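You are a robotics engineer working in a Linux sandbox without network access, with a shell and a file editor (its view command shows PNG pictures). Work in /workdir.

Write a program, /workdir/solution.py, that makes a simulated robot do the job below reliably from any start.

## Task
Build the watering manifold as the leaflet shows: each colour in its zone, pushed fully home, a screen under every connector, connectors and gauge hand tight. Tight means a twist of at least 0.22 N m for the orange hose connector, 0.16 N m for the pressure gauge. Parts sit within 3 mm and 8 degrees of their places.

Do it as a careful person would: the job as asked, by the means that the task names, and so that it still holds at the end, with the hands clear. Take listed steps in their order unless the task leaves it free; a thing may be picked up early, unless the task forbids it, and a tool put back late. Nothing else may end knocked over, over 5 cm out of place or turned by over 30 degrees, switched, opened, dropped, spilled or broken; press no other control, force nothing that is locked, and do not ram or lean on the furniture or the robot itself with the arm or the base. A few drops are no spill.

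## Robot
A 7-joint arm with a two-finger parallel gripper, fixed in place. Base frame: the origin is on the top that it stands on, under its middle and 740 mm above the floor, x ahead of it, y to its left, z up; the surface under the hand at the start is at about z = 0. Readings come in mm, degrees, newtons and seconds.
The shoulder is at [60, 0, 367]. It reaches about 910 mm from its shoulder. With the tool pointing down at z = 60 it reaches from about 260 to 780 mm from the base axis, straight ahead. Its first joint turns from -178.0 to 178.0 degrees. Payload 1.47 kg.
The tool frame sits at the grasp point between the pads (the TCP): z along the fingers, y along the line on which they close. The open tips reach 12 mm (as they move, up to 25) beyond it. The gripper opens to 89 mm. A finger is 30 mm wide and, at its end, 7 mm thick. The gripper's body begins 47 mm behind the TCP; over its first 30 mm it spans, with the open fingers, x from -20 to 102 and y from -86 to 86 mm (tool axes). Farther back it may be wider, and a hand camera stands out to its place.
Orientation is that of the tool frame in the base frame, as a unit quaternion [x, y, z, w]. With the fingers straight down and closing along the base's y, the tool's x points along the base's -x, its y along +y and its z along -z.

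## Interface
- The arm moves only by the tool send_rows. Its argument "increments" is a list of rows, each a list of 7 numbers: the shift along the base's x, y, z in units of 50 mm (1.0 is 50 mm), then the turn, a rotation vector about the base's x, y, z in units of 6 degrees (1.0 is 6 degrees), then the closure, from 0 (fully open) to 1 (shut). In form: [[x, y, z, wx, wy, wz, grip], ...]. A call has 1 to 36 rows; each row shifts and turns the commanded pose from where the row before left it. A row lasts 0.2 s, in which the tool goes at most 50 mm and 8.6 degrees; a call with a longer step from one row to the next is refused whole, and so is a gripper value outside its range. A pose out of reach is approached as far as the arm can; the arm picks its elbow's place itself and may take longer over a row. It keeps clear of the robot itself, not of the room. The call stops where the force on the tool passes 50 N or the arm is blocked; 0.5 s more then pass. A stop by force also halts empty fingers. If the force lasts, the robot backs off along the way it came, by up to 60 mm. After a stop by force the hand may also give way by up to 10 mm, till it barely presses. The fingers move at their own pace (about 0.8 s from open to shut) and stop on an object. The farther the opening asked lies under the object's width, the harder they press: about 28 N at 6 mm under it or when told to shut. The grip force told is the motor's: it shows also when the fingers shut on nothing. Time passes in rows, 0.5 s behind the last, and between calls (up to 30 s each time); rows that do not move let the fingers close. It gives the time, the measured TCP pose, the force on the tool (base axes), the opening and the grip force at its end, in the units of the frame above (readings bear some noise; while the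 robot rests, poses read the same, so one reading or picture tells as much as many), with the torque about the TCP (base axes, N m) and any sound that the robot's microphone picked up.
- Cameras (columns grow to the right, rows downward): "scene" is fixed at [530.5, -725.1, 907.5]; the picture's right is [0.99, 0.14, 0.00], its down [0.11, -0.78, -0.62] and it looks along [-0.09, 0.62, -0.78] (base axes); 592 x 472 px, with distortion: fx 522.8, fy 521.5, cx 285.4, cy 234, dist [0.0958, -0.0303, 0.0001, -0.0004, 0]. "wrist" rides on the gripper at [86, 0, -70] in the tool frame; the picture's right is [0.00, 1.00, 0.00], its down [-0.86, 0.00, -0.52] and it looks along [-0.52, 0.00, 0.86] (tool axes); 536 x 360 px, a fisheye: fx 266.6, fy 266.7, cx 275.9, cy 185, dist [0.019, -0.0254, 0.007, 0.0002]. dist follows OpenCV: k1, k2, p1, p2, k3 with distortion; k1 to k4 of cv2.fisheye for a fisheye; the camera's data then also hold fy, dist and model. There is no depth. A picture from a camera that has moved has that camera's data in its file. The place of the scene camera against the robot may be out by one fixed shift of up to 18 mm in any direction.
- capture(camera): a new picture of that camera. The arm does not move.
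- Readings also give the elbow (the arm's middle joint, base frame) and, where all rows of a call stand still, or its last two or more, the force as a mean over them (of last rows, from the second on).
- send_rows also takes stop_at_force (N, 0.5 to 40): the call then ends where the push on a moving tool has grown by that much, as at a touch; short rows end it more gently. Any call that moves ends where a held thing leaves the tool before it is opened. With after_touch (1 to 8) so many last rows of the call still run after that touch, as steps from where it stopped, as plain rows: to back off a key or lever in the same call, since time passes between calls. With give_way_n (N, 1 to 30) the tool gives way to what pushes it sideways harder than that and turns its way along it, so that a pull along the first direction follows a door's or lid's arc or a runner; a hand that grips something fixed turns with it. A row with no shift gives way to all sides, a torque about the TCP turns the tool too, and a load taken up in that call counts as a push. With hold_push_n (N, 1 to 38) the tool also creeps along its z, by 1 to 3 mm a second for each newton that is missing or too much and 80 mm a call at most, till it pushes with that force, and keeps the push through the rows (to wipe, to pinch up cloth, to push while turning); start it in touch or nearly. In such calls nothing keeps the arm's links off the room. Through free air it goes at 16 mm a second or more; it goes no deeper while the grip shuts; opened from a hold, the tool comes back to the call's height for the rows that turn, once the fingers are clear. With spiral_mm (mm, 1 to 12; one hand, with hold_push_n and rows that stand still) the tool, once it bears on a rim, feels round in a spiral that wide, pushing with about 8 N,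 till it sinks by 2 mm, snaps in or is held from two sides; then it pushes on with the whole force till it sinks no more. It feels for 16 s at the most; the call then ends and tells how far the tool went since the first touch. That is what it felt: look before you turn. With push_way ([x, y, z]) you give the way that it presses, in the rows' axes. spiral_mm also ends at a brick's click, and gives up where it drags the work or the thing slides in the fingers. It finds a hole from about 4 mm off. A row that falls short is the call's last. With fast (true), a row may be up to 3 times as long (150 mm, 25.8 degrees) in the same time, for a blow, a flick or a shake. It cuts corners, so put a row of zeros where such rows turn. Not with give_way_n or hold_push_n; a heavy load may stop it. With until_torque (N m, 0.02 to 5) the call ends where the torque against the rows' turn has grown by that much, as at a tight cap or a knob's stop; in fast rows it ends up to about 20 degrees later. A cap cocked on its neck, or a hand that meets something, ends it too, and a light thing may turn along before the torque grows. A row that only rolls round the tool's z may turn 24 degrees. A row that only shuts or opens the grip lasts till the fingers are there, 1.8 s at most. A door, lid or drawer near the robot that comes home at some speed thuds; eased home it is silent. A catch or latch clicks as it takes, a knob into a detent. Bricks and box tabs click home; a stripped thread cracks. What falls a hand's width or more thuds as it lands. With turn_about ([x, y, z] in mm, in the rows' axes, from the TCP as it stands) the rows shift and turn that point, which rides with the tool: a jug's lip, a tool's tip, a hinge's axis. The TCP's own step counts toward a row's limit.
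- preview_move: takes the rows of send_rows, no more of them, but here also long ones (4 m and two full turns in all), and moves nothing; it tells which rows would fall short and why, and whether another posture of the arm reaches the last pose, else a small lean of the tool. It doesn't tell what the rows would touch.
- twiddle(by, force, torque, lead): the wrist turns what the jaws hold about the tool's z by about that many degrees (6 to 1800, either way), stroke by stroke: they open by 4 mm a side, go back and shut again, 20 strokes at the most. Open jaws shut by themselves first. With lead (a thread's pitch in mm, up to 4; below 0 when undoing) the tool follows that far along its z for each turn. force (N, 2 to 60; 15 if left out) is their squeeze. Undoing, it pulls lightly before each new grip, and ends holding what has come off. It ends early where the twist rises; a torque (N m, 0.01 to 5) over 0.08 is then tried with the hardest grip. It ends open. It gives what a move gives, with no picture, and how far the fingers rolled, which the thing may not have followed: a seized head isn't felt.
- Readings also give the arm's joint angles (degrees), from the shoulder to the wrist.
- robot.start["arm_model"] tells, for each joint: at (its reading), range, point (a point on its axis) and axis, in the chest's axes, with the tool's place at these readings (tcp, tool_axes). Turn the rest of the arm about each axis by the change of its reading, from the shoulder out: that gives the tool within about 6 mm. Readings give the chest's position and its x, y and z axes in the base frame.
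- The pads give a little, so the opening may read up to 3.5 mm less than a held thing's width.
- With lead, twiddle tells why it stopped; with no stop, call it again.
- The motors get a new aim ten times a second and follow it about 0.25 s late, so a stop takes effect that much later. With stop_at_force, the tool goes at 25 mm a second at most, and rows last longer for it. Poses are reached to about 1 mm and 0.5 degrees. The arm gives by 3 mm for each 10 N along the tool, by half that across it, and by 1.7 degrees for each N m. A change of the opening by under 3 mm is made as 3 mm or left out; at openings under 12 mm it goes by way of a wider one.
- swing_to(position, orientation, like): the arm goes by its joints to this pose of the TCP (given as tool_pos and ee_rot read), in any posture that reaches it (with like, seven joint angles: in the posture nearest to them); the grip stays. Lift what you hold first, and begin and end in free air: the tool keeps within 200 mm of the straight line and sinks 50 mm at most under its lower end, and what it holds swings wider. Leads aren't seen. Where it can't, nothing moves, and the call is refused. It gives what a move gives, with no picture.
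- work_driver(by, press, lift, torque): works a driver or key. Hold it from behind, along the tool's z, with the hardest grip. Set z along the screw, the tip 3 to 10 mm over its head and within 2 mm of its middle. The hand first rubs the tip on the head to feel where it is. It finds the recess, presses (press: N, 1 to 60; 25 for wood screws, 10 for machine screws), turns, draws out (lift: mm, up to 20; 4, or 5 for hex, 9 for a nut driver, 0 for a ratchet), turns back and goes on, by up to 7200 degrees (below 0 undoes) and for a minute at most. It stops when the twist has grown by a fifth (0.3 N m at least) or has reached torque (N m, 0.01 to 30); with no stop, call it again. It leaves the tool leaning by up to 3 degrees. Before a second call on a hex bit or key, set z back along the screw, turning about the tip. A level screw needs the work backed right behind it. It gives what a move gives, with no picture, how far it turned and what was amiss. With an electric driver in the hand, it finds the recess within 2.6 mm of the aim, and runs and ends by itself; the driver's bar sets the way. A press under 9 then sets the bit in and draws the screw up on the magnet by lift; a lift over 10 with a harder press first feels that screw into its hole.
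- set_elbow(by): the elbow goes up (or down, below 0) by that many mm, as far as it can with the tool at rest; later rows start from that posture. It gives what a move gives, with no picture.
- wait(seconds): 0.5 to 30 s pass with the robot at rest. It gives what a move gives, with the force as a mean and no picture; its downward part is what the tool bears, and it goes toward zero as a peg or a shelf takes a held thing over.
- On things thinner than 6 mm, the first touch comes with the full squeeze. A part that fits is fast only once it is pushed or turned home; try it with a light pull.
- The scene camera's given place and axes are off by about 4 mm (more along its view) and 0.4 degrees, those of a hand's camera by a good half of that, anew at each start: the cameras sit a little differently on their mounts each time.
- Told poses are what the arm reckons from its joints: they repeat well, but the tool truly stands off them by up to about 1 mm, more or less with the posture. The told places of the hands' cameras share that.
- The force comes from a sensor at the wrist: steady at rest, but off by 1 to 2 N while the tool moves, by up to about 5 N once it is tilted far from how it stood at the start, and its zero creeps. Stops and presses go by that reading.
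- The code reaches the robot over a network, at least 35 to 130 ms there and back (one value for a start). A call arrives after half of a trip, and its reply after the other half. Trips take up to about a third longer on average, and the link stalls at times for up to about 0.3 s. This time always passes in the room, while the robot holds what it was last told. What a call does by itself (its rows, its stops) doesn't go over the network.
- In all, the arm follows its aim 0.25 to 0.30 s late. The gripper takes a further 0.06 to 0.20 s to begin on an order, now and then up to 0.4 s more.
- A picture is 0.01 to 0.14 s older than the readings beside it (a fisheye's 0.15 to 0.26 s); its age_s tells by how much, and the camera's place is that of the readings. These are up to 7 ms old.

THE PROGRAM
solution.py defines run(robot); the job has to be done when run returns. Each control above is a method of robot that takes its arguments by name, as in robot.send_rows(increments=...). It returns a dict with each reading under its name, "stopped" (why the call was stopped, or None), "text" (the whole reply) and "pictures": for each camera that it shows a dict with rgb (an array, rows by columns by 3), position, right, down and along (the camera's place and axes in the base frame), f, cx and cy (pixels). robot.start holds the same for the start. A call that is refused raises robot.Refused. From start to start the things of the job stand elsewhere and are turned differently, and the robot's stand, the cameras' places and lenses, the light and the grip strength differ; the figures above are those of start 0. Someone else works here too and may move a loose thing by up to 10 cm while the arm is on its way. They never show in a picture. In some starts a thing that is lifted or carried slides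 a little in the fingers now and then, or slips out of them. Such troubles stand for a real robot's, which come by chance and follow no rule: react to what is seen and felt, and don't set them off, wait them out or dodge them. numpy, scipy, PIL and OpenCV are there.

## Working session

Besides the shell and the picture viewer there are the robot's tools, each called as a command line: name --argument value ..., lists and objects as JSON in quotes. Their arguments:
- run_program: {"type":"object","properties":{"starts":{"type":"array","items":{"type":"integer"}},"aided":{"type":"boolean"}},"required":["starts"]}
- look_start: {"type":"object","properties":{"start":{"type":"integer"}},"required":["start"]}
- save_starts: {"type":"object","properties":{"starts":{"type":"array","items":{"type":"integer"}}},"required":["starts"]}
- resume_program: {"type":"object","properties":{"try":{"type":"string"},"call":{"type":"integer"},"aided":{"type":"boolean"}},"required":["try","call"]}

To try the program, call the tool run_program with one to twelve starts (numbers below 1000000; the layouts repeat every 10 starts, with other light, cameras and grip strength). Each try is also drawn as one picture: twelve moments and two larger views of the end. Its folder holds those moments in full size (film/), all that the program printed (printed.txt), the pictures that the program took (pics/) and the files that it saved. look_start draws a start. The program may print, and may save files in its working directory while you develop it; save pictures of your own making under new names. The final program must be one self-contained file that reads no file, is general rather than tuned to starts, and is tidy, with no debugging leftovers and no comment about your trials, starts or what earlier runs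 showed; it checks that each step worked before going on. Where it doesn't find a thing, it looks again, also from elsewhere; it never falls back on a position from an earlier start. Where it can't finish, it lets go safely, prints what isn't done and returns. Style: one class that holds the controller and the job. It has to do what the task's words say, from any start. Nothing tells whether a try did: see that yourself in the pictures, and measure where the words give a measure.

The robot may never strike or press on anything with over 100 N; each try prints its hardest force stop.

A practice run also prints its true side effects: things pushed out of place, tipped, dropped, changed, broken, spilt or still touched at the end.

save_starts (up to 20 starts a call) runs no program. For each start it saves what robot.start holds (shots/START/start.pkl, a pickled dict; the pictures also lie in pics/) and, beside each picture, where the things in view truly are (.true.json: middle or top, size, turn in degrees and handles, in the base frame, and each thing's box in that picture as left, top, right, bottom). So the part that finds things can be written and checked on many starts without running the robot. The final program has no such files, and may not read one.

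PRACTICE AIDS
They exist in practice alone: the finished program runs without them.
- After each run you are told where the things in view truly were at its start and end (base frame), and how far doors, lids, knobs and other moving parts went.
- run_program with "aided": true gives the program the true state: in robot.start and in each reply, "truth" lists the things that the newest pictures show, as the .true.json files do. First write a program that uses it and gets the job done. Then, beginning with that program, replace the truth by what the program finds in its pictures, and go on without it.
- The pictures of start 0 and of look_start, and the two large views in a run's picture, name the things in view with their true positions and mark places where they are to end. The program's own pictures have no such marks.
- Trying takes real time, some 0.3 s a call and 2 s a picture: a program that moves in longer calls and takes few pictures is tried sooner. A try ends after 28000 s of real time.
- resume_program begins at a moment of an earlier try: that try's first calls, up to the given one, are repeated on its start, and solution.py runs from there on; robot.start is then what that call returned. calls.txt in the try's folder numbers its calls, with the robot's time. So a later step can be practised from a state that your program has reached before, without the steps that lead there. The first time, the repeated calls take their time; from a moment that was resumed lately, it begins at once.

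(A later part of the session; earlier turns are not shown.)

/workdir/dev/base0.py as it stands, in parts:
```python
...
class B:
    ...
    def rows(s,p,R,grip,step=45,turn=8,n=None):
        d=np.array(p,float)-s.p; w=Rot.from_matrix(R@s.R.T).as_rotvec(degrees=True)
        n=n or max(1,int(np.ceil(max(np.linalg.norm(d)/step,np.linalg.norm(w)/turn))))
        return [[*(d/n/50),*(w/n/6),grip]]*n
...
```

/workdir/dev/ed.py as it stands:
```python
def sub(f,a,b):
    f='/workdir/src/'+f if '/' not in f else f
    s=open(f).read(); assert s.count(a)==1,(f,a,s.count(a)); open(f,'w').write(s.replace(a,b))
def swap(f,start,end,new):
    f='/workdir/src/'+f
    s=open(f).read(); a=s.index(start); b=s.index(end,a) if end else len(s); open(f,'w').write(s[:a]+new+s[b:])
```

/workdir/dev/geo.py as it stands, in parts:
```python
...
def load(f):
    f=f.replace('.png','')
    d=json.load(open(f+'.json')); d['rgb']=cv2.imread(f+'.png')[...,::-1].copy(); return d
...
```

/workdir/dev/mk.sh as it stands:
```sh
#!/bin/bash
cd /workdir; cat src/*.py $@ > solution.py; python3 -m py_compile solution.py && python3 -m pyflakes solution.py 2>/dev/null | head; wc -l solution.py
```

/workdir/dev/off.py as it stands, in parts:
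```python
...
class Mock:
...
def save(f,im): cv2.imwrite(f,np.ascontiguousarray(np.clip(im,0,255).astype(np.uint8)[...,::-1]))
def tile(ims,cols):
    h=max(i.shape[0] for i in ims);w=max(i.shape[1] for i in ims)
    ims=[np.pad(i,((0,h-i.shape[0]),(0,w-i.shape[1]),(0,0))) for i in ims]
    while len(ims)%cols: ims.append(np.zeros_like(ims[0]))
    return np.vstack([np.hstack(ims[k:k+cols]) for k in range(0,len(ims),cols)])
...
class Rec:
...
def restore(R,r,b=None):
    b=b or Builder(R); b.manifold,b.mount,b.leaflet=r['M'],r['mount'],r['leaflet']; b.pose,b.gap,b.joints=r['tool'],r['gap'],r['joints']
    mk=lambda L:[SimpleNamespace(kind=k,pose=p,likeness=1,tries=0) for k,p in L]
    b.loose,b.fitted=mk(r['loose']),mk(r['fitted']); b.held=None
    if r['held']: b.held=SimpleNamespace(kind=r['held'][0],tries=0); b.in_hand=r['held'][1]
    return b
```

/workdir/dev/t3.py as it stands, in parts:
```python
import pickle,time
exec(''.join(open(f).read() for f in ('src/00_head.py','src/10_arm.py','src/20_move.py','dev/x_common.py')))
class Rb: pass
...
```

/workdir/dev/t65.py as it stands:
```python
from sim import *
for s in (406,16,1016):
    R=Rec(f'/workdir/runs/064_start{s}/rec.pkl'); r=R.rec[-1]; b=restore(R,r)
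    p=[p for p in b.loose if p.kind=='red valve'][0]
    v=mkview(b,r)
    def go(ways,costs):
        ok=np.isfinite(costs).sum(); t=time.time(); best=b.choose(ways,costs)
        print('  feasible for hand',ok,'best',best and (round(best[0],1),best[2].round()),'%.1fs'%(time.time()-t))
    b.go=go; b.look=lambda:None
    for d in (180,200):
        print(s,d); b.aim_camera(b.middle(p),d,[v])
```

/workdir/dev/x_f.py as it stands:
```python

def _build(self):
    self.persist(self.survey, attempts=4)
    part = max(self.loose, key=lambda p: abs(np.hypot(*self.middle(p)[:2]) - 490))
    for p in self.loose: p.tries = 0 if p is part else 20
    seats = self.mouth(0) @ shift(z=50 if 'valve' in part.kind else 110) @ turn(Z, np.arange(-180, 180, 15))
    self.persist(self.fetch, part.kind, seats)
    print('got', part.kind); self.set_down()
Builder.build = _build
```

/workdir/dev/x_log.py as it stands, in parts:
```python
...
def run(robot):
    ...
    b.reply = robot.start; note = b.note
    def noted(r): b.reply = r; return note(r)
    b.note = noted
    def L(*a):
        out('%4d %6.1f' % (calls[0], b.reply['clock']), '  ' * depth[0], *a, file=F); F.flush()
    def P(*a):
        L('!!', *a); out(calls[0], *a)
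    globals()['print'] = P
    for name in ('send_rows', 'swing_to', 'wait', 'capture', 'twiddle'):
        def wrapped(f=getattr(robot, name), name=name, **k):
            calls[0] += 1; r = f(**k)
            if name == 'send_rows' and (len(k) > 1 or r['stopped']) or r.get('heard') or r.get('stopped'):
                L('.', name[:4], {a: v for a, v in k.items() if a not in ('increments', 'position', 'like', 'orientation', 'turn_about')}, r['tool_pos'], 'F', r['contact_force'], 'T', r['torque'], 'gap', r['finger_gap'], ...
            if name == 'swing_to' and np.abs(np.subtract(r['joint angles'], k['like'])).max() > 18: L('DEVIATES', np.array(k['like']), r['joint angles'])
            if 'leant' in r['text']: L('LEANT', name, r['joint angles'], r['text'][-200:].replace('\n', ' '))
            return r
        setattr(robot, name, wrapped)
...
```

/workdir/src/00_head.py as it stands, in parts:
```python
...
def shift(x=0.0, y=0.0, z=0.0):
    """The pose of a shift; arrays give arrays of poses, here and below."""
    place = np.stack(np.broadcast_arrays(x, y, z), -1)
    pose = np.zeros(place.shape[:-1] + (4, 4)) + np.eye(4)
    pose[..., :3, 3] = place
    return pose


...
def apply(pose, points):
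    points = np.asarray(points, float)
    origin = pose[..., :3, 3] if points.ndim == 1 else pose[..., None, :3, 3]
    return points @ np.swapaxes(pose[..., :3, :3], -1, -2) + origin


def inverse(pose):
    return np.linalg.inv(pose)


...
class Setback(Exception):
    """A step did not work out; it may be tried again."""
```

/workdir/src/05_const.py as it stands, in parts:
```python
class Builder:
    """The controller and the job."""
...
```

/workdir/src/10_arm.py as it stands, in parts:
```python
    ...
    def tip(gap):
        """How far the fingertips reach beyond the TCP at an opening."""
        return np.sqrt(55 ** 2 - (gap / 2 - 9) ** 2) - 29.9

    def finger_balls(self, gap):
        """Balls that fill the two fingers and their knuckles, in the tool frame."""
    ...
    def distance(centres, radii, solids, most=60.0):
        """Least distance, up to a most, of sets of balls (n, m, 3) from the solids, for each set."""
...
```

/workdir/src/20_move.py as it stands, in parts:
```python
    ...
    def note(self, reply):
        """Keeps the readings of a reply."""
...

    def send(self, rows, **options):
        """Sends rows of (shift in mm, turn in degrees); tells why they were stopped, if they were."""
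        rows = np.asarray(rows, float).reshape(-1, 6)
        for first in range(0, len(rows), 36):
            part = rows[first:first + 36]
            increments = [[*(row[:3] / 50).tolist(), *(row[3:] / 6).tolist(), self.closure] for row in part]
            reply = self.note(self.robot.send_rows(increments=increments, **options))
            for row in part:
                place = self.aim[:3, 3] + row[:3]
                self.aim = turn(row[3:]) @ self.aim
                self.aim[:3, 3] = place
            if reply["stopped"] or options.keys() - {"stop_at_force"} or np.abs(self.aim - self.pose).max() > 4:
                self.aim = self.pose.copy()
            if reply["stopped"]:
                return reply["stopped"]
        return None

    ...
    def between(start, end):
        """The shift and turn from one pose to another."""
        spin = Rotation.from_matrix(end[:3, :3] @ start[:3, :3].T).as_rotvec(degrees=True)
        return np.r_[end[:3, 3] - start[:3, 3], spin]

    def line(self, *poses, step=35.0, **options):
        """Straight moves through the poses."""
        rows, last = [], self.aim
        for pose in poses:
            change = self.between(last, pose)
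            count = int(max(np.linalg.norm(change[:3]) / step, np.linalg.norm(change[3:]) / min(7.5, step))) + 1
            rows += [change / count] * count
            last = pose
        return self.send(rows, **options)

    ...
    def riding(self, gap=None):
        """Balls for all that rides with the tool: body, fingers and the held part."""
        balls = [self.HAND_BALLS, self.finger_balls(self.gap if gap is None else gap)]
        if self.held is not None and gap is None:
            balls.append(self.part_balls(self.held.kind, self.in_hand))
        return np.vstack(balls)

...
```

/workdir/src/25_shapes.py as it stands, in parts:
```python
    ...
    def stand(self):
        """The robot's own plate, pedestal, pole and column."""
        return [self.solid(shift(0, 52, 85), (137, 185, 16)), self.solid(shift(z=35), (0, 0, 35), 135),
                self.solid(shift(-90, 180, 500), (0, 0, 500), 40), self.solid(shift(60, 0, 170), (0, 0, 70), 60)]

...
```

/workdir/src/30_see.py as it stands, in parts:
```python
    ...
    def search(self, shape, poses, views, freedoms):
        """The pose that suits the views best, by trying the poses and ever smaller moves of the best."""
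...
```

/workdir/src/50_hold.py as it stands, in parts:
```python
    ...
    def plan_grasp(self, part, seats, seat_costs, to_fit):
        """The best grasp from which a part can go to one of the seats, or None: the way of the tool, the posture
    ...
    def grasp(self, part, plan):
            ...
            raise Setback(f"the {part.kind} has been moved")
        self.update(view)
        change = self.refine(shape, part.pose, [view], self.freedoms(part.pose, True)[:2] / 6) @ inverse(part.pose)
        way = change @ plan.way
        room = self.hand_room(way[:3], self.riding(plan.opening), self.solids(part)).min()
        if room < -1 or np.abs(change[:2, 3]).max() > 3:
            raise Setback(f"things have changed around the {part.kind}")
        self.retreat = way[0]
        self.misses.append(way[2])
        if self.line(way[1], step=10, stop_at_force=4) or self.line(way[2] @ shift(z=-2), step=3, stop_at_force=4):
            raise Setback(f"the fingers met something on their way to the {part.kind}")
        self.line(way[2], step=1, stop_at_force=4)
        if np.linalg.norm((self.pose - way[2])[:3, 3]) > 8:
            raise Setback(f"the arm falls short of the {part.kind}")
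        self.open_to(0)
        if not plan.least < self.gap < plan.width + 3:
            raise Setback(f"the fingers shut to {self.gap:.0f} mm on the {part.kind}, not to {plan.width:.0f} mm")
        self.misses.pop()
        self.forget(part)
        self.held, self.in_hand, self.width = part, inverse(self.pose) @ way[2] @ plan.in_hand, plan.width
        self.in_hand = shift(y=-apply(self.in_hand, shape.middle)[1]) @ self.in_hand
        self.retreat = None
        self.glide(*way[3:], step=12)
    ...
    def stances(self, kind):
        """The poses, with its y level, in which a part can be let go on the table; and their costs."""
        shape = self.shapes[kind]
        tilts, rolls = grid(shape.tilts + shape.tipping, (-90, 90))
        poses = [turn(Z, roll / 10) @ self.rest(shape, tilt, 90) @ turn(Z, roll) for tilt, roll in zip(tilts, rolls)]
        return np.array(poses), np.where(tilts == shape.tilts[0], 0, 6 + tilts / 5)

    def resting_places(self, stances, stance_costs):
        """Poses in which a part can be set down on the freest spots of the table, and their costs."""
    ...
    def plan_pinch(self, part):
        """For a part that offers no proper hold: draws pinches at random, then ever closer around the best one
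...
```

```bash
cd /workdir/dev && export OMP_NUM_THREADS=1 OPENBLAS_NUM_THREADS=1 && cat > t66.py <<'E'
from off import *
import re,collections
D=pickle.load(open('/workdir/runs/067_start16/pv.pkl','rb')); b=Builder(Mock(6)); b.gap=35.6
print(collections.Counter(re.sub(r'[-\d.]+(?= mm| deg)','#',t.split(';')[0])[:90] for _,_,t in D))
balls=b.riding(); rows=[]
for P,d,t in D:
    m=re.search(r"\(row 4: the arm would meet the robot's body; short by ([\d.]+) mm and ([\d.]+)",t)
    if m:
        Q=shift(*d*(70-float(m[1])))@P; c=apply(Q,balls[:,:3])
        ds=np.array([[b.distance(c[k][None,None],balls[k,3],[s])[0] for k in range(len(balls))] for s in b.stand()[:2]])
        s,k=np.unravel_index(ds.argmin(),ds.shape); rows.append((k,s,ds.min(),c[k]))
by=collections.defaultdict(list)
for k,s,d,c in rows: by[k,s].append(round(d))
for (k,s),v in sorted(by.items()): print(k,balls[k].round(),s,sorted(v))
E
python t66.py
```

```text
Counter({"would fall short: row 4 (row 4: the arm would meet the robot's body": 364, 'would fall short: row 4 (row 4: joint 4 at its end (1 is at the shoulder)': 46, 'every row is in reach': 29, 'would fall short: row 2, 3, 4 (row 2: joint 7 at its end (1 is at the shoulder)': 19, 'would fall short: row 2, 3, 4 (row 2: joint 2, 7 at its end (1 is at the shoulder)': 13, 'would fall short: row 3, 4 (row 3: joint 4 at its end (1 is at the shoulder)': 8, 'would fall short: row 3, 4 (row 3: joint 7 at its end (1 is at the shoulder)': 7, 'would fall short: row 3, 4 (row 3: joint 2, 7 at its end (1 is at the shoulder)': 6, 'would fall short: row 4 (row 4: joint 7 at its end (1 is at the shoulder)': 4, 'would fall short: row 3, 4 (row 3: joint 4, 7 at its end (1 is at the shoulder)': 1, 'would fall short: row 2, 4 (row 2: joint 2, 7 at its end (1 is at the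 shoulder)': 1, 'would fall short: row 2, 4 (row 2: joint 7 at its end (1 is at the shoulder)': 1, 'would fall short: row 4 (row 4: joint 4, 7 at its end (1 is at the shoulder)': 1})
5 [  4. -32. -66.  26.] 0 [3]
8 [-36.   0. -88.  24.] 0 [-6, -2, -1, 2, 3, 3, 3, 3, 4, 4, 7, 11, 13, 15, 18, 19, 21, 25, 27, 30]
10 [ 92.   0. -76.  24.] 0 [-11, -11, -9, -9, -9, -8, -8, -6, -6, -2, 1, 2, 3, 3, 4, 5, 6, 7, 8, 9, 13, 14, 15, 16, 17, 18, 18, 19, 22, 25, 25, 27, 27, 28, 28, 29, 31, 32, 35, 37, 39, 39, 46, 47]
13 [-12.  21.  21.   4.] 0 [4]
15 [ 4. 21. 21.  4.] 0 [3, 3, 12, 19]
17 [-11.  22.  13.   4.] 0 [4]
20 [11. 22. 13.  4.] 0 [4]
21 [-10.  22.   4.   4.] 0 [3]
24 [10. 22.  4.  4.] 0 [2, 5]
29 [-14.  19.  23.   1.] 0 [3, 7]
29 [-14.  19.  23.   1.] 1 [-10, 17]
30 [-14.  24.  23.   1.] 0 [2, 2, 2, 2, 2, 2, 2, 2, 2, 2, 2, 2, 3, 3, 3, 3, 3, 3, 3, 3, 3, 3, 5, 8, 9, 11, 32]
30 [-14.  24.  23.   1.] 1 [-17, -9, 2, 3, 6]
31 [14. 19. 23.  1.] 0 [11, 21]
32 [14. 24. 23.  1.] 0 [2, 2, 2, 2, 2, 2, 3, 4, 7, 8, 8, 10, 11, 11, 14, 21, 27, 33, 34, 44]
32 [14. 24. 23.  1.] 1 [0, 1, 22, 38]
33 [ -5.  32. -20.  11.] 0 [-1, 0, 0, 2, 3]
34 [  5.  32. -20.  11.] 0 [2]
35 [ -5.  45. -36.  11.] 0 [-2, -1, 0, 0, 1, 2, 2, 2, 3, 3, 3, 3, 4, 4, 4, 4, 5, 6, 6, 6, 6, 7, 8, 8, 14, 15, 16, 23]
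36 [  5.  45. -36.  11.] 0 [-2, 6, 6, 7, 10, 11, 19, 29]
37 [  0.  47. -64.  16.] 0 [0, 7, 10, 11]
38 [-12. -21.  21.   4.] 1 [3]
41 [ 12. -21.  21.   4.] 0 [4, 4, 5, 6]
45 [ 11. -22.  13.   4.] 0 [3, 18]
46 [-10. -22.   4.   4.] 0 [8]
50 [-10. -23.  -6.   6.] 0 [3]
53 [ 10. -23.  -6.   6.] 0 [3, 4]
54 [-14. -19.  23.   1.] 1 [-9, 1]
55 [-14. -24.  23.   1.] 0 [2, 2, 2, 2, 2, 2, 2, 2, 2, 3, 3, 3, 3, 3, 3, 3, 3, 3, 3, 3, 3, 4, 6, 6, 7, 7, 16, 23]
55 [-14. -24.  23.   1.] 1 [-22, -5, -4, -1, 1, 1, 4]
57 [ 14. -24.  23.   1.] 0 [2, 2, 2, 3, 3, 3, 3, 3, 3, 3, 3, 3, 4, 5, 5, 5, 5, 7, 8, 10, 11, 12, 16, 16, 17, 18, 23, 29, 32, 35, 40]
57 [ 14. -24.  23.   1.] 1 [-12, -9, -8, -7, -3, -1, 0, 0, 1, 4, 5, 5, 8, 12, 17, 20, 24, 25]
58 [ -5. -32. -20.  11.] 0 [3, 8, 8, 31, 31]
59 [  5. -32. -20.  11.] 0 [0, 0, 0, 3, 10, 29]
60 [ -5. -45. -36.  11.] 0 [-4, -4, -3, -2, -1, -1, 0, 1, 2, 2, 2, 2, 3, 3, 4, 4, 4, 4, 5, 5, 5, 6, 6, 6, 7, 7, 9, 9, 9, 10, 10, 14, 14, 15, 16, 16, 17, 18, 25]
61 [  5. -45. -36.  11.] 0 [-3, -2, 1, 4, 6, 6, 6, 6, 7, 9, 10, 10, 11, 11, 12, 12, 12, 17, 18, 19, 20, 21, 22, 22, 24, 27, 39]
62 [  0. -47. -64.  16.] 0 [8, 9, 10, 10, 10, 12, 12]
```

```bash
cd /workdir/dev && export OMP_NUM_THREADS=1 OPENBLAS_NUM_THREADS=1 && cat > t67.py <<'E'
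from off import *
import re
for s in (16,406,1016,6,1006,1026,1036,1046):
    R=Rec(f'/workdir/runs/065_start{s}/rec.pkl'); b=Builder(R); L=open(f'/workdir/runs/065_start{s}/log.txt').read().split('\n')
    for i,l in enumerate(L):
        if 'falls short' in l or '-> gap' in l:
            j=max(k for k in range(i) if "stop_at_force': 4" in L[k]); pos=eval(re.search(r'\[.*?\]',L[j])[0]); call=int(L[j].split()[0])
            if pos[0]>230: continue
            r=[r for r in R.rec if r['call']<call][-1]; T=r['tool'].copy(); T[:3,3]=pos; b.gap=r['gap']; balls=b.riding(); c=apply(T,balls[:,:3])
            ds=np.array([[b.distance(c[k][None,None],balls[k,3],[s])[0] for k in range(len(balls))] for s in b.stand()[:2]])
            o=np.argsort(ds.min(0))[:3]
            # plate's edge points in the tool frame
            E=apply(inverse(T),np.array([(137,y,z) for y in range(-130,100,1) for z in range(69,102,2)],float)); k=o[0]; e=E[np.argmin(np.linalg.norm(E-balls[k,:3],axis=1))]
            print(s,'SHORT' if 'short' in l else 'ok   ','gap %.0f'%b.gap,[(balls[k].round().tolist(),int(ds[:,k].argmin()),round(float(ds[:,k].min()),1)) for k in o[:2]],'plate at',e.round())
E
python t67.py
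```

```text
16 SHORT gap 36 [([5.0, -45.0, -36.0, 11.0], 0, 19.3), ([-5.0, -45.0, -36.0, 11.0], 0, 21.9)] plate at [ 13. -64. -13.]
16 SHORT gap 48 [([5.0, -51.0, -37.0, 11.0], 0, 12.8), ([-5.0, -51.0, -37.0, 11.0], 0, 18.0)] plate at [ 17. -68. -26.]
16 SHORT gap 42 [([5.0, -48.0, -36.0, 11.0], 0, 5.4), ([-5.0, -48.0, -36.0, 11.0], 0, 6.1)] plate at [  6. -63. -30.]
16 SHORT gap 36 [([5.0, -45.0, -36.0, 11.0], 0, 19.0), ([-5.0, -45.0, -36.0, 11.0], 0, 21.8)] plate at [ 14. -63. -14.]
16 SHORT gap 36 [([5.0, -45.0, -36.0, 11.0], 0, 6.2), ([-5.0, -45.0, -36.0, 11.0], 0, 6.9)] plate at [  6. -61. -30.]
16 SHORT gap 36 [([5.0, -45.0, -36.0, 11.0], 0, 18.4), ([-5.0, -45.0, -36.0, 11.0], 0, 21.2)] plate at [ 13. -63. -14.]
16 SHORT gap 36 [([5.0, -45.0, -36.0, 11.0], 0, 20.1), ([5.0, -32.0, -20.0, 11.0], 0, 21.4)] plate at [ 13. -62. -11.]
16 SHORT gap 36 [([5.0, -45.0, -36.0, 11.0], 0, 18.5), ([-5.0, -45.0, -36.0, 11.0], 0, 21.0)] plate at [ 12. -64. -14.]
16 ok    gap 36 [([5.0, -45.0, -36.0, 11.0], 0, 6.1), ([-5.0, -45.0, -36.0, 11.0], 0, 6.9)] plate at [  7. -60. -29.]
406 SHORT gap 36 [([5.0, -45.0, -36.0, 11.0], 0, 20.9), ([5.0, -32.0, -20.0, 11.0], 0, 22.3)] plate at [ 14. -63. -11.]
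406 SHORT gap 32 [([5.0, -43.0, -35.0, 11.0], 0, 19.8), ([5.0, -30.0, -19.0, 11.0], 0, 22.2)] plate at [ 13. -62. -12.]
406 ok    gap 80 [([92.0, 0.0, -76.0, 24.0], 0, 8.1), ([14.0, 46.0, 14.0, 1.0], 1, 10.8)] plate at [ 58.  -6. -52.]
1016 SHORT gap 36 [([5.0, -45.0, -36.0, 11.0], 0, 21.0), ([5.0, -32.0, -20.0, 11.0], 0, 23.0)] plate at [ 12. -64. -11.]
1016 SHORT gap 36 [([5.0, -45.0, -36.0, 11.0], 0, 27.1), ([5.0, -32.0, -20.0, 11.0], 0, 27.1)] plate at [ 16. -66.  -6.]
1016 SHORT gap 36 [([5.0, -45.0, -36.0, 11.0], 0, 21.0), ([5.0, -32.0, -20.0, 11.0], 0, 23.5)] plate at [ 13. -65. -12.]
1016 ok    gap 36 [([5.0, -45.0, -36.0, 11.0], 0, 6.6), ([-5.0, -45.0, -36.0, 11.0], 0, 7.3)] plate at [  7. -61. -30.]
6 SHORT gap 36 [([5.0, -45.0, -36.0, 11.0], 0, 17.5), ([-5.0, -45.0, -36.0, 11.0], 0, 19.9)] plate at [ 12. -65. -17.]
6 ok    gap 36 [([5.0, -45.0, -36.0, 11.0], 0, 6.8), ([-5.0, -45.0, -36.0, 11.0], 0, 7.5)] plate at [  6. -61. -29.]
1006 SHORT gap 36 [([5.0, -45.0, -36.0, 11.0], 0, 20.4), ([5.0, -32.0, -20.0, 11.0], 0, 22.0)] plate at [ 14. -63. -12.]
1006 ok    gap 36 [([5.0, -45.0, -36.0, 11.0], 0, 6.2), ([-5.0, -45.0, -36.0, 11.0], 0, 6.9)] plate at [  6. -61. -30.]
1026 ok    gap 36 [([5.0, -45.0, -36.0, 11.0], 0, 6.5), ([-5.0, -45.0, -36.0, 11.0], 0, 7.3)] plate at [  6. -62. -30.]
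1036 ok    gap 36 [([5.0, -45.0, -36.0, 11.0], 0, 5.8), ([-5.0, -45.0, -36.0, 11.0], 0, 6.6)] plate at [  6. -60. -29.]
1046 SHORT gap 36 [([5.0, -45.0, -36.0, 11.0], 0, 20.5), ([5.0, -32.0, -20.0, 11.0], 0, 22.8)] plate at [ 13. -64. -12.]
1046 SHORT gap 36 [([5.0, -45.0, -36.0, 11.0], 0, 20.5), ([5.0, -32.0, -20.0, 11.0], 0, 21.9)] plate at [ 14. -63. -11.]
1046 ok    gap 36 [([5.0, -45.0, -36.0, 11.0], 0, 5.4), ([-5.0, -45.0, -36.0, 11.0], 0, 6.2)] plate at [  6. -60. -29.]
```

```bash
cd /workdir/dev && export OMP_NUM_THREADS=1 OPENBLAS_NUM_THREADS=1 && cat > t68.py <<'E'
from off import *
import re
D=pickle.load(open('/workdir/runs/067_start16/pv.pkl','rb')); b=Builder(Mock(6)); b.gap=35.6
balls=b.finger_balls(35.6); balls=np.vstack([balls,np.array(b.HAND_BALLS[:8],float)]); C=[]
for P,d,t in D:
    m=re.search(r"\(row 4: the arm would meet the robot's body; short by ([\d.]+) mm and ([\d.]+)",t)
    if m and float(m[2])<0.5:
        Q=shift(*d*(70-float(m[1])))@P; C.append(np.c_[apply(Q,balls[:,:3]),balls[:,3]])
print(len(C)); C=np.vstack(C); ims=[]
for z in (20,50,75,95,108,120,135,160):
    im=np.full((900,330,3),255,np.uint8); px=lambda x,y:(int((x-90)*3),int((160-y)*3))
    for x,y,h,r in C:
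        if abs(h-z)<r+3: cv2.circle(im,px(x,y),int(3*np.sqrt(max(r*r-max(abs(h-z)-3,0)**2,0))),(150,150,150),-1)
    cv2.line(im,px(137,160),px(137,-133),(255,0,0),1); cv2.circle(im,px(60,0),180,(0,0,255),1); cv2.circle(im,px(0,0),405,(0,160,0),1)
    cv2.line(im,px(90,0),px(100,0),(0,0,0),2); cv2.putText(im,'z=%d'%z,(5,20),0,.7,(0,0,0),2); im[:,-1]=0; ims.append(im)
save('/workdir/v/carve.png',cv2.resize(tile(ims,8),None,fx=.7,fy=.7,interpolation=cv2.INTER_AREA))
E
python t68.py
```

```text
364
```

View /workdir/v/carve.png

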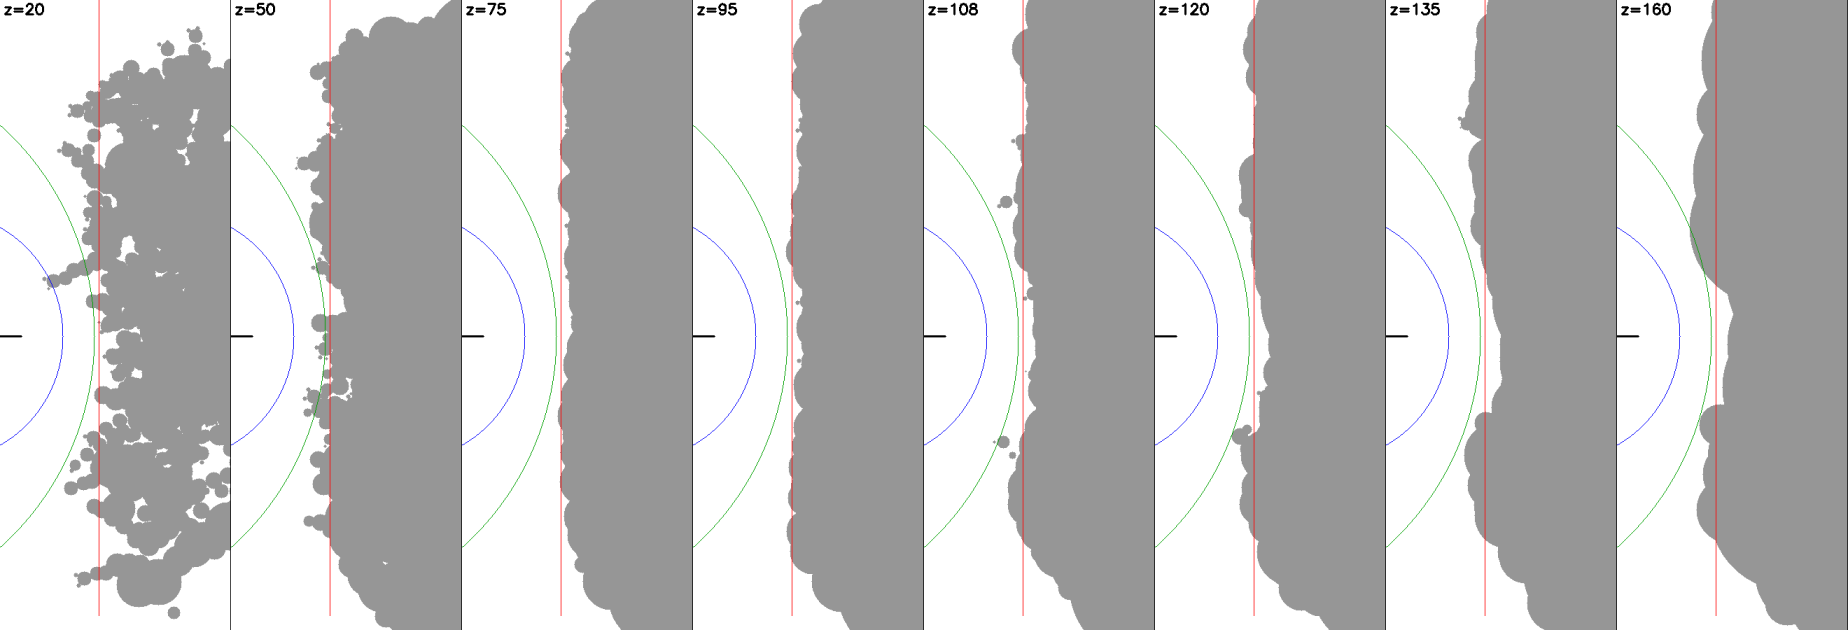

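```bash
cd /workdir/dev && export OMP_NUM_THREADS=1 OPENBLAS_NUM_THREADS=1 && cat > t69.py <<'E'
from off import *
import re
D=pickle.load(open('/workdir/runs/067_start16/pv.pkl','rb')); b=Builder(Mock(6)); b.gap=35.6
def show(Q,tag=''):
    balls=b.riding(); c=apply(Q,balls[:,:3]); st=b.stand()
    ds=np.array([[b.distance(c[k][None,None],balls[k,3],[s],100.)[0] for k in range(len(balls))] for s in (st[0],st[3])])
    k=ds[1].argmin(); return ds[0].min(),ds[1].min(),k,c[k]
rows=[]
for P,d,t in D:
    m=re.search(r"\(row 4: the arm would meet the robot's body; short by ([\d.]+) mm and ([\d.]+)",t)
    if m: rows.append(show(shift(*d*(70-float(m[1])))@P))
print('plate>8: column distances',sorted((round(r[1]),int(r[2])) for r in rows if r[0]>8))
print('all: least column distances',sorted((round(r[1]),int(r[2])) for r in rows)[:40])
for s in (16,406,1016,6,1006,1026,1036,1046):
    R=Rec(f'/workdir/runs/065_start{s}/rec.pkl'); L=open(f'/workdir/runs/065_start{s}/log.txt').read().split('\n')
    for i,l in enumerate(L):
        if 'falls short' in l or '-> gap' in l:
            j=max(k for k in range(i) if "stop_at_force': 4" in L[k]); pos=eval(re.search(r'\[.*?\]',L[j])[0]); call=int(L[j].split()[0])
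            if pos[0]>230: continue
            r=[r for r in R.rec if r['call']<call][-1]; T=r['tool'].copy(); T[:3,3]=pos; b.gap=r['gap']; p,c,k,at=show(T)
            print(s,'SHORT' if 'short' in l else 'ok   ','plate %.0f column %.0f'%(p,c),k,at.round())
E
python t69.py
```

```text
plate>8: column distances [(-3, 10), (-3, 10), (-2, 10), (-2, 10), (-2, 10), (-2, 10), (0, 10), (0, 10), (0, 10), (1, 10), (1, 10), (1, 10), (1, 10), (1, 10), (2, 10), (2, 10), (2, 10), (2, 10), (3, 10), (3, 10), (4, 10), (4, 10), (4, 10), (4, 10), (5, 10), (5, 10), (5, 10), (6, 10), (6, 10), (6, 10), (7, 10), (7, 10), (8, 10), (8, 10), (9, 10), (9, 10), (9, 10), (9, 10), (10, 10), (10, 10), (10, 10), (10, 10), (10, 10), (10, 10), (11, 10), (11, 10), (11, 10), (11, 10), (12, 10), (12, 10), (12, 10), (12, 10), (12, 10), (12, 10), (13, 10), (13, 10), (13, 10), (14, 10), (14, 10), (15, 10), (15, 10), (15, 10), (17, 10), (19, 10), (22, 8), (22, 8), (22, 8), (22, 8), (22, 32), (23, 8), (23, 8), (23, 30), (23, 61), (24, 8), (24, 8), (24, 32), (25, 8), (25, 62), (26, 62), (26, 62), (27, 8), (27, 61), (27, 62), (27, 62), (28, 10), (28, 61), (29, 8), (29, 37), (29, 37), (29, 60), (29, 60), (29, 61), (29, 62), (29, 62), (30, 8), (30, 35), (30, 60), (30, 62), (31, 62), (31, 62), (32, 8), (32, 10), (32, 60), (32, 60), (32, 62), (32, 62), (33, 62), (35, 37), (35, 62), (35, 62), (36, 8), (36, 60), (37, 8), (37, 37), (37, 62), (38, 10), (39, 10), (40, 61), (40, 62), (40, 62), (41, 8), (41, 35), (42, 8), (43, 8), (43, 61), (43, 62), (44, 62), (45, 61), (46, 62), (50, 5), (51, 62), (56, 3), (56, 8), (56, 37), (56, 62), (65, 8)]
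all: least column distances [(-3, 10), (-3, 10), (-2, 10), (-2, 10), (-2, 10), (-2, 10), (0, 10), (0, 10), (0, 10), (1, 10), (1, 10), (1, 10), (1, 10), (1, 10), (2, 10), (2, 10), (2, 10), (2, 10), (2, 10), (3, 10), (3, 10), (4, 10), (4, 10), (4, 10), (4, 10), (5, 10), (5, 10), (5, 10), (6, 10), (6, 10), (6, 10), (7, 10), (7, 10), (7, 10), (7, 10), (8, 10), (8, 10), (8, 10), (9, 10), (9, 10)]
16 SHORT plate 19 column 32 61 [163.   2. 117.]
16 SHORT plate 13 column 29 61 [160.  -1. 108.]
16 SHORT plate 5 column 26 61 [153. -25.  97.]
16 SHORT plate 19 column 32 61 [163.   4. 117.]
16 SHORT plate 6 column 27 61 [154. -24.  91.]
16 SHORT plate 18 column 31 61 [162.   4. 116.]
16 SHORT plate 20 column 31 61 [162.   4. 119.]
16 SHORT plate 19 column 32 61 [162.   3. 116.]
16 ok    plate 6 column 27 61 [154. -22.  90.]
406 SHORT plate 21 column 32 61 [163.   4. 119.]
406 SHORT plate 20 column 32 61 [163.   3. 118.]
406 ok    plate 8 column 6 10 [110. -75. 133.]
1016 SHORT plate 21 column 33 61 [164.  -2. 118.]
1016 SHORT plate 27 column 37 61 [168.  -6. 123.]
1016 SHORT plate 21 column 33 61 [164.   3. 118.]
1016 ok    plate 7 column 27 61 [155. -19.  89.]
6 SHORT plate 17 column 32 61 [163.  -0. 113.]
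6 ok    plate 7 column 29 61 [155. -26.  90.]
1006 SHORT plate 20 column 32 61 [163.   2. 119.]
1006 ok    plate 6 column 28 61 [154. -24.  89.]
1026 ok    plate 6 column 27 61 [154. -23.  90.]
1036 ok    plate 6 column 27 61 [154. -23.  90.]
1046 SHORT plate 20 column 33 61 [164.   1. 118.]
1046 SHORT plate 21 column 32 61 [163.   2. 119.]
1046 ok    plate 5 column 27 61 [153. -24.  90.]
```

```bash
cd /workdir/dev && export OMP_NUM_THREADS=1 OPENBLAS_NUM_THREADS=1 && python - <<'E'
from ed import *
sub('25_shapes.py','''        """The robot's own plate, pedestal, pole and column."""''','''        """The robot's own plate, pedestal, pole and column, with the margin that it keeps around the column."""''')
sub('25_shapes.py','(0, 0, 70), 60)]','(0, 0, 70), 85)]')
sub('25_shapes.py','shift(60, 0, 170), (0, 0, 70)','shift(60, 0, 175), (0, 0, 65)')
sub('50_hold.py','''        if np.linalg.norm((self.pose - way[2])[:3, 3]) > 8:
            raise Setback(f"the arm falls short of the {part.kind}")
''','')
sub('50_hold.py','''        self.misses.append(way[2])
''','''        self.misses.append(way[2])
        if not self.in_reach(way[2]):
            raise Setback(f"the arm would fall short of the {part.kind}")
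''')
sub('20_move.py','''    def send(self, rows, **options):''','''    def increments(self, rows):
        return [[*(row[:3] / 50).tolist(), *(row[3:] / 6).tolist(), self.closure] for row in rows]

    def send(self, rows, **options):''')
sub('20_move.py','''            increments = [[*(row[:3] / 50).tolist(), *(row[3:] / 6).tolist(), self.closure] for row in part]
            reply = self.note(self.robot.send_rows(increments=increments, **options))
''','''            reply = self.note(self.robot.send_rows(increments=self.increments(part), **options))
''')
sub('20_move.py','''    def line(self, *poses''','''    def in_reach(self, pose):
        """Asks the robot whether it can go straight to a pose."""
        reply = self.robot.preview_move(increments=self.increments([self.between(self.aim, pose)]))
        return "fall short" not in reply["text"]

    def line(self, *poses''')
E
python t65.py; cat > t70.py <<'E'
from sim import *
for f in sys.argv[1:]:
    R=Rec(f'/workdir/runs/065_start{f}/rec.pkl'); r=[r for r in R.rec if r['call']>50][0]; b=restore(R,r)
    p=[p for p in b.loose if p.kind=='red valve'][0]
    for name,fn in (('grasp',lambda: b.plan_grasp(p,*b.resting_places(*b.stances(p.kind)),to_fit=False)),('pinch',lambda:b.plan_pinch(p))):
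        t0=time.time()
        try: pl=fn()
        except Setback as e: pl=None
        if pl:
            e=apply(pl.in_hand,np.array([[0,0,0],[0,0,33],[0,0,65.8]])); e[:,2]-=b.tip(pl.width)
            print(f,name,pl.width,pl.opening,'z',pl.way[2,:3,2],'x',pl.way[2,:3,0],'axis in hand',e.round().tolist(),pl.posture.round(),'%.0fs'%(time.time()-t0),flush=True)
        else: print(f,name,None)
E
python t70.py 16 406 1016 6 > a.txt & python t70.py 1006 1026 1036 1046; wait; cat a.txt
```

```text
406 180
  feasible for hand 88 best (np.float64(10.9), array([ 36., -18., -23., 166., -25.,  61., 120.])) 0.2s
406 200
  feasible for hand 124 best (np.float64(9.5), array([ 40.,   7.,   4., 159., -25.,  60.,  87.])) 0.1s
16 180
  feasible for hand 88 best (np.float64(10.8), array([ 36., -18., -23., 165., -25.,  61., 119.])) 0.1s
16 200
  feasible for hand 126 best (np.float64(9.6), array([ 45.,   7.,  -1., 160., -24.,  60.,  86.])) 0.1s
1016 180
  feasible for hand 88 best (np.float64(11.0), array([ 36., -19., -23., 165., -25.,  62., 119.])) 0.1s
1016 200
  feasible for hand 126 best (np.float64(9.9), array([  9.,  -3.,  -0., 152., -14.,  67., 135.])) 0.1s
1006 grasp 26.0 32.0 z [-0.34 -0.03 -0.94] x [-0.07  1.   -0.  ] axis in hand [[-68.0, 0.0, -6.0], [-36.0, 0.0, -6.0], [-3.0, 0.0, -6.0]] [-43.  29.  48. 150. 143. -36. 126.] 6s
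1006 pinch 26.0 34.0 z [-0.41 -0.1  -0.91] x [-0.1   0.99 -0.07] axis in hand [[-71.0, 0.0, -0.0], [-38.0, 0.0, -2.0], [-5.0, -0.0, -5.0]] [-29.  33.  39. 145. 146. -41. 128.] 27s
1026 grasp None
1026 pinch 26.0 34.0 z [-0.42 -0.26 -0.87] x [-0.17  0.96 -0.2 ] axis in hand [[-68.0, -0.0, 12.0], [-36.0, -0.0, 5.0], [-5.0, 0.0, -3.0]] [-10.  34.  30. 143. 147. -43. 134.] 25s
1036 grasp None
1036 pinch 26.0 34.0 z [-0.43 -0.17 -0.88] x [-0.13  0.98 -0.12] axis in hand [[-69.0, -0.0, 4.0], [-36.0, -0.0, 1.0], [-4.0, 0.0, -3.0]] [-21.  34.  35. 143. 146. -43. 130.] 20s
1046 grasp None
1046 pinch 26.0 34.0 z [-0.53 -0.24 -0.81] x [-0.19  0.97 -0.17] axis in hand [[-68.0, -1.0, 12.0], [-36.0, -0.0, 5.0], [-4.0, 0.0, -2.0]] [ 11.   8.  -2. 161. -13.  46. -78.] 18s
16 grasp None
16 pinch 26.0 34.0 z [-0.44 -0.15 -0.89] x [-0.11  0.99 -0.11] axis in hand [[-71.0, 0.0, 4.0], [-38.0, 0.0, -0.0], [-5.0, -0.0, -4.0]] [-24.  35.  37. 143. 146. -43. 130.] 25s
406 grasp None
406 pinch 26.0 34.0 z [-0.42 -0.16 -0.89] x [-0.14  0.98 -0.11] axis in hand [[-70.0, -1.0, 4.0], [-38.0, -1.0, -0.0], [-5.0, 0.0, -4.0]] [-17.  32.  30. 144. 150. -40. 125.] 20s
1016 grasp 26.0 36.0 z [-0.47 -0.26 -0.85] x [-0.19  0.96 -0.19] axis in hand [[-66.0, 0.0, 11.0], [-35.0, 0.0, 3.0], [-3.0, 0.0, -6.0]] [  58.   49.  -54.  140. -145.  -47.   53.] 9s
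1016 pinch 26.0 34.0 z [-0.43 -0.21 -0.88] x [-0.17  0.97 -0.15] axis in hand [[-68.0, -1.0, 11.0], [-36.0, -0.0, 4.0], [-4.0, 0.0, -3.0]] [  60.   48.  -60.  144. -140.  -47.   45.] 20s
6 grasp None
6 pinch 26.0 34.0 z [-0.45 -0.15 -0.88] x [-0.13  0.99 -0.11] axis in hand [[-71.0, -0.0, 5.0], [-38.0, -0.0, 1.0], [-6.0, 0.0, -3.0]] [-22.  35.  35. 142. 147. -43. 128.] 17s
```

```bash
cd /workdir/dev && export OMP_NUM_THREADS=1 OPENBLAS_NUM_THREADS=1 && sed -i 's/(0, 0, 65), 85)\]/(0, 0, 65), 81)]/' ../src/25_shapes.py && sed -i "s/,('pinch',lambda:b.plan_pinch(p)))/,)/" t70.py; python t70.py 16 406 1016 6 > a.txt & python t70.py 1006 1026 1036 1046; wait; cat a.txt
```

```text
1006 grasp 26.0 36.0 z [-0.34 -0.03 -0.94] x [-0.07  1.   -0.  ] axis in hand [[-68.0, 0.0, -4.0], [-35.0, 0.0, -4.0], [-3.0, 0.0, -4.0]] [-43.  29.  48. 150. 143. -37. 126.] 9s
1026 grasp None
1036 grasp 26.0 36.0 z [-0.34 -0.05 -0.94] x [-0.08  1.   -0.02] axis in hand [[-68.0, 0.0, -4.0], [-35.0, -0.0, -4.0], [-3.0, -0.0, -4.0]] [-41.  29.  48. 151. 143. -37. 128.] 8s
1046 grasp None
16 grasp None
406 grasp None
1016 grasp 26.0 36.0 z [-0.47 -0.26 -0.85] x [-0.19  0.96 -0.19] axis in hand [[-66.0, 0.0, 11.0], [-35.0, 0.0, 3.0], [-3.0, 0.0, -6.0]] [  58.   49.  -54.  140. -145.  -47.   53.] 6s
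6 grasp 26.0 36.0 z [-0.34 -0.02 -0.94] x [-0.07  1.   -0.  ] axis in hand [[-68.0, 0.0, -4.0], [-35.0, -0.0, -4.0], [-3.0, -0.0, -4.0]] [ 14. -11. -24. 176. -15.  35. -89.] 7s
```

```bash
cd /workdir && sed -i 's/(0, 0, 65), 81)\]/(0, 0, 65), 85)]/' src/25_shapes.py && sed -i "s/for name in ('send_rows', 'swing_to', 'wait', 'capture', 'twiddle'):/for name in ('send_rows', 'swing_to', 'wait', 'capture', 'twiddle', 'preview_move'):/; s/^            if 'leant' in r\['text'\]/            if 'fall short' in r['text'] or 'out of reach' in r['text']: L('SHORT', r.get('would fall short') or r.get('out of reach, approached as far as the arm can'))\n&/" dev/x_log.py && dev/mk.sh dev/x_f.py dev/x_log.py && python -c "import ast;ast.parse(open('solution.py').read())"
```

```text
1779 solution.py
```

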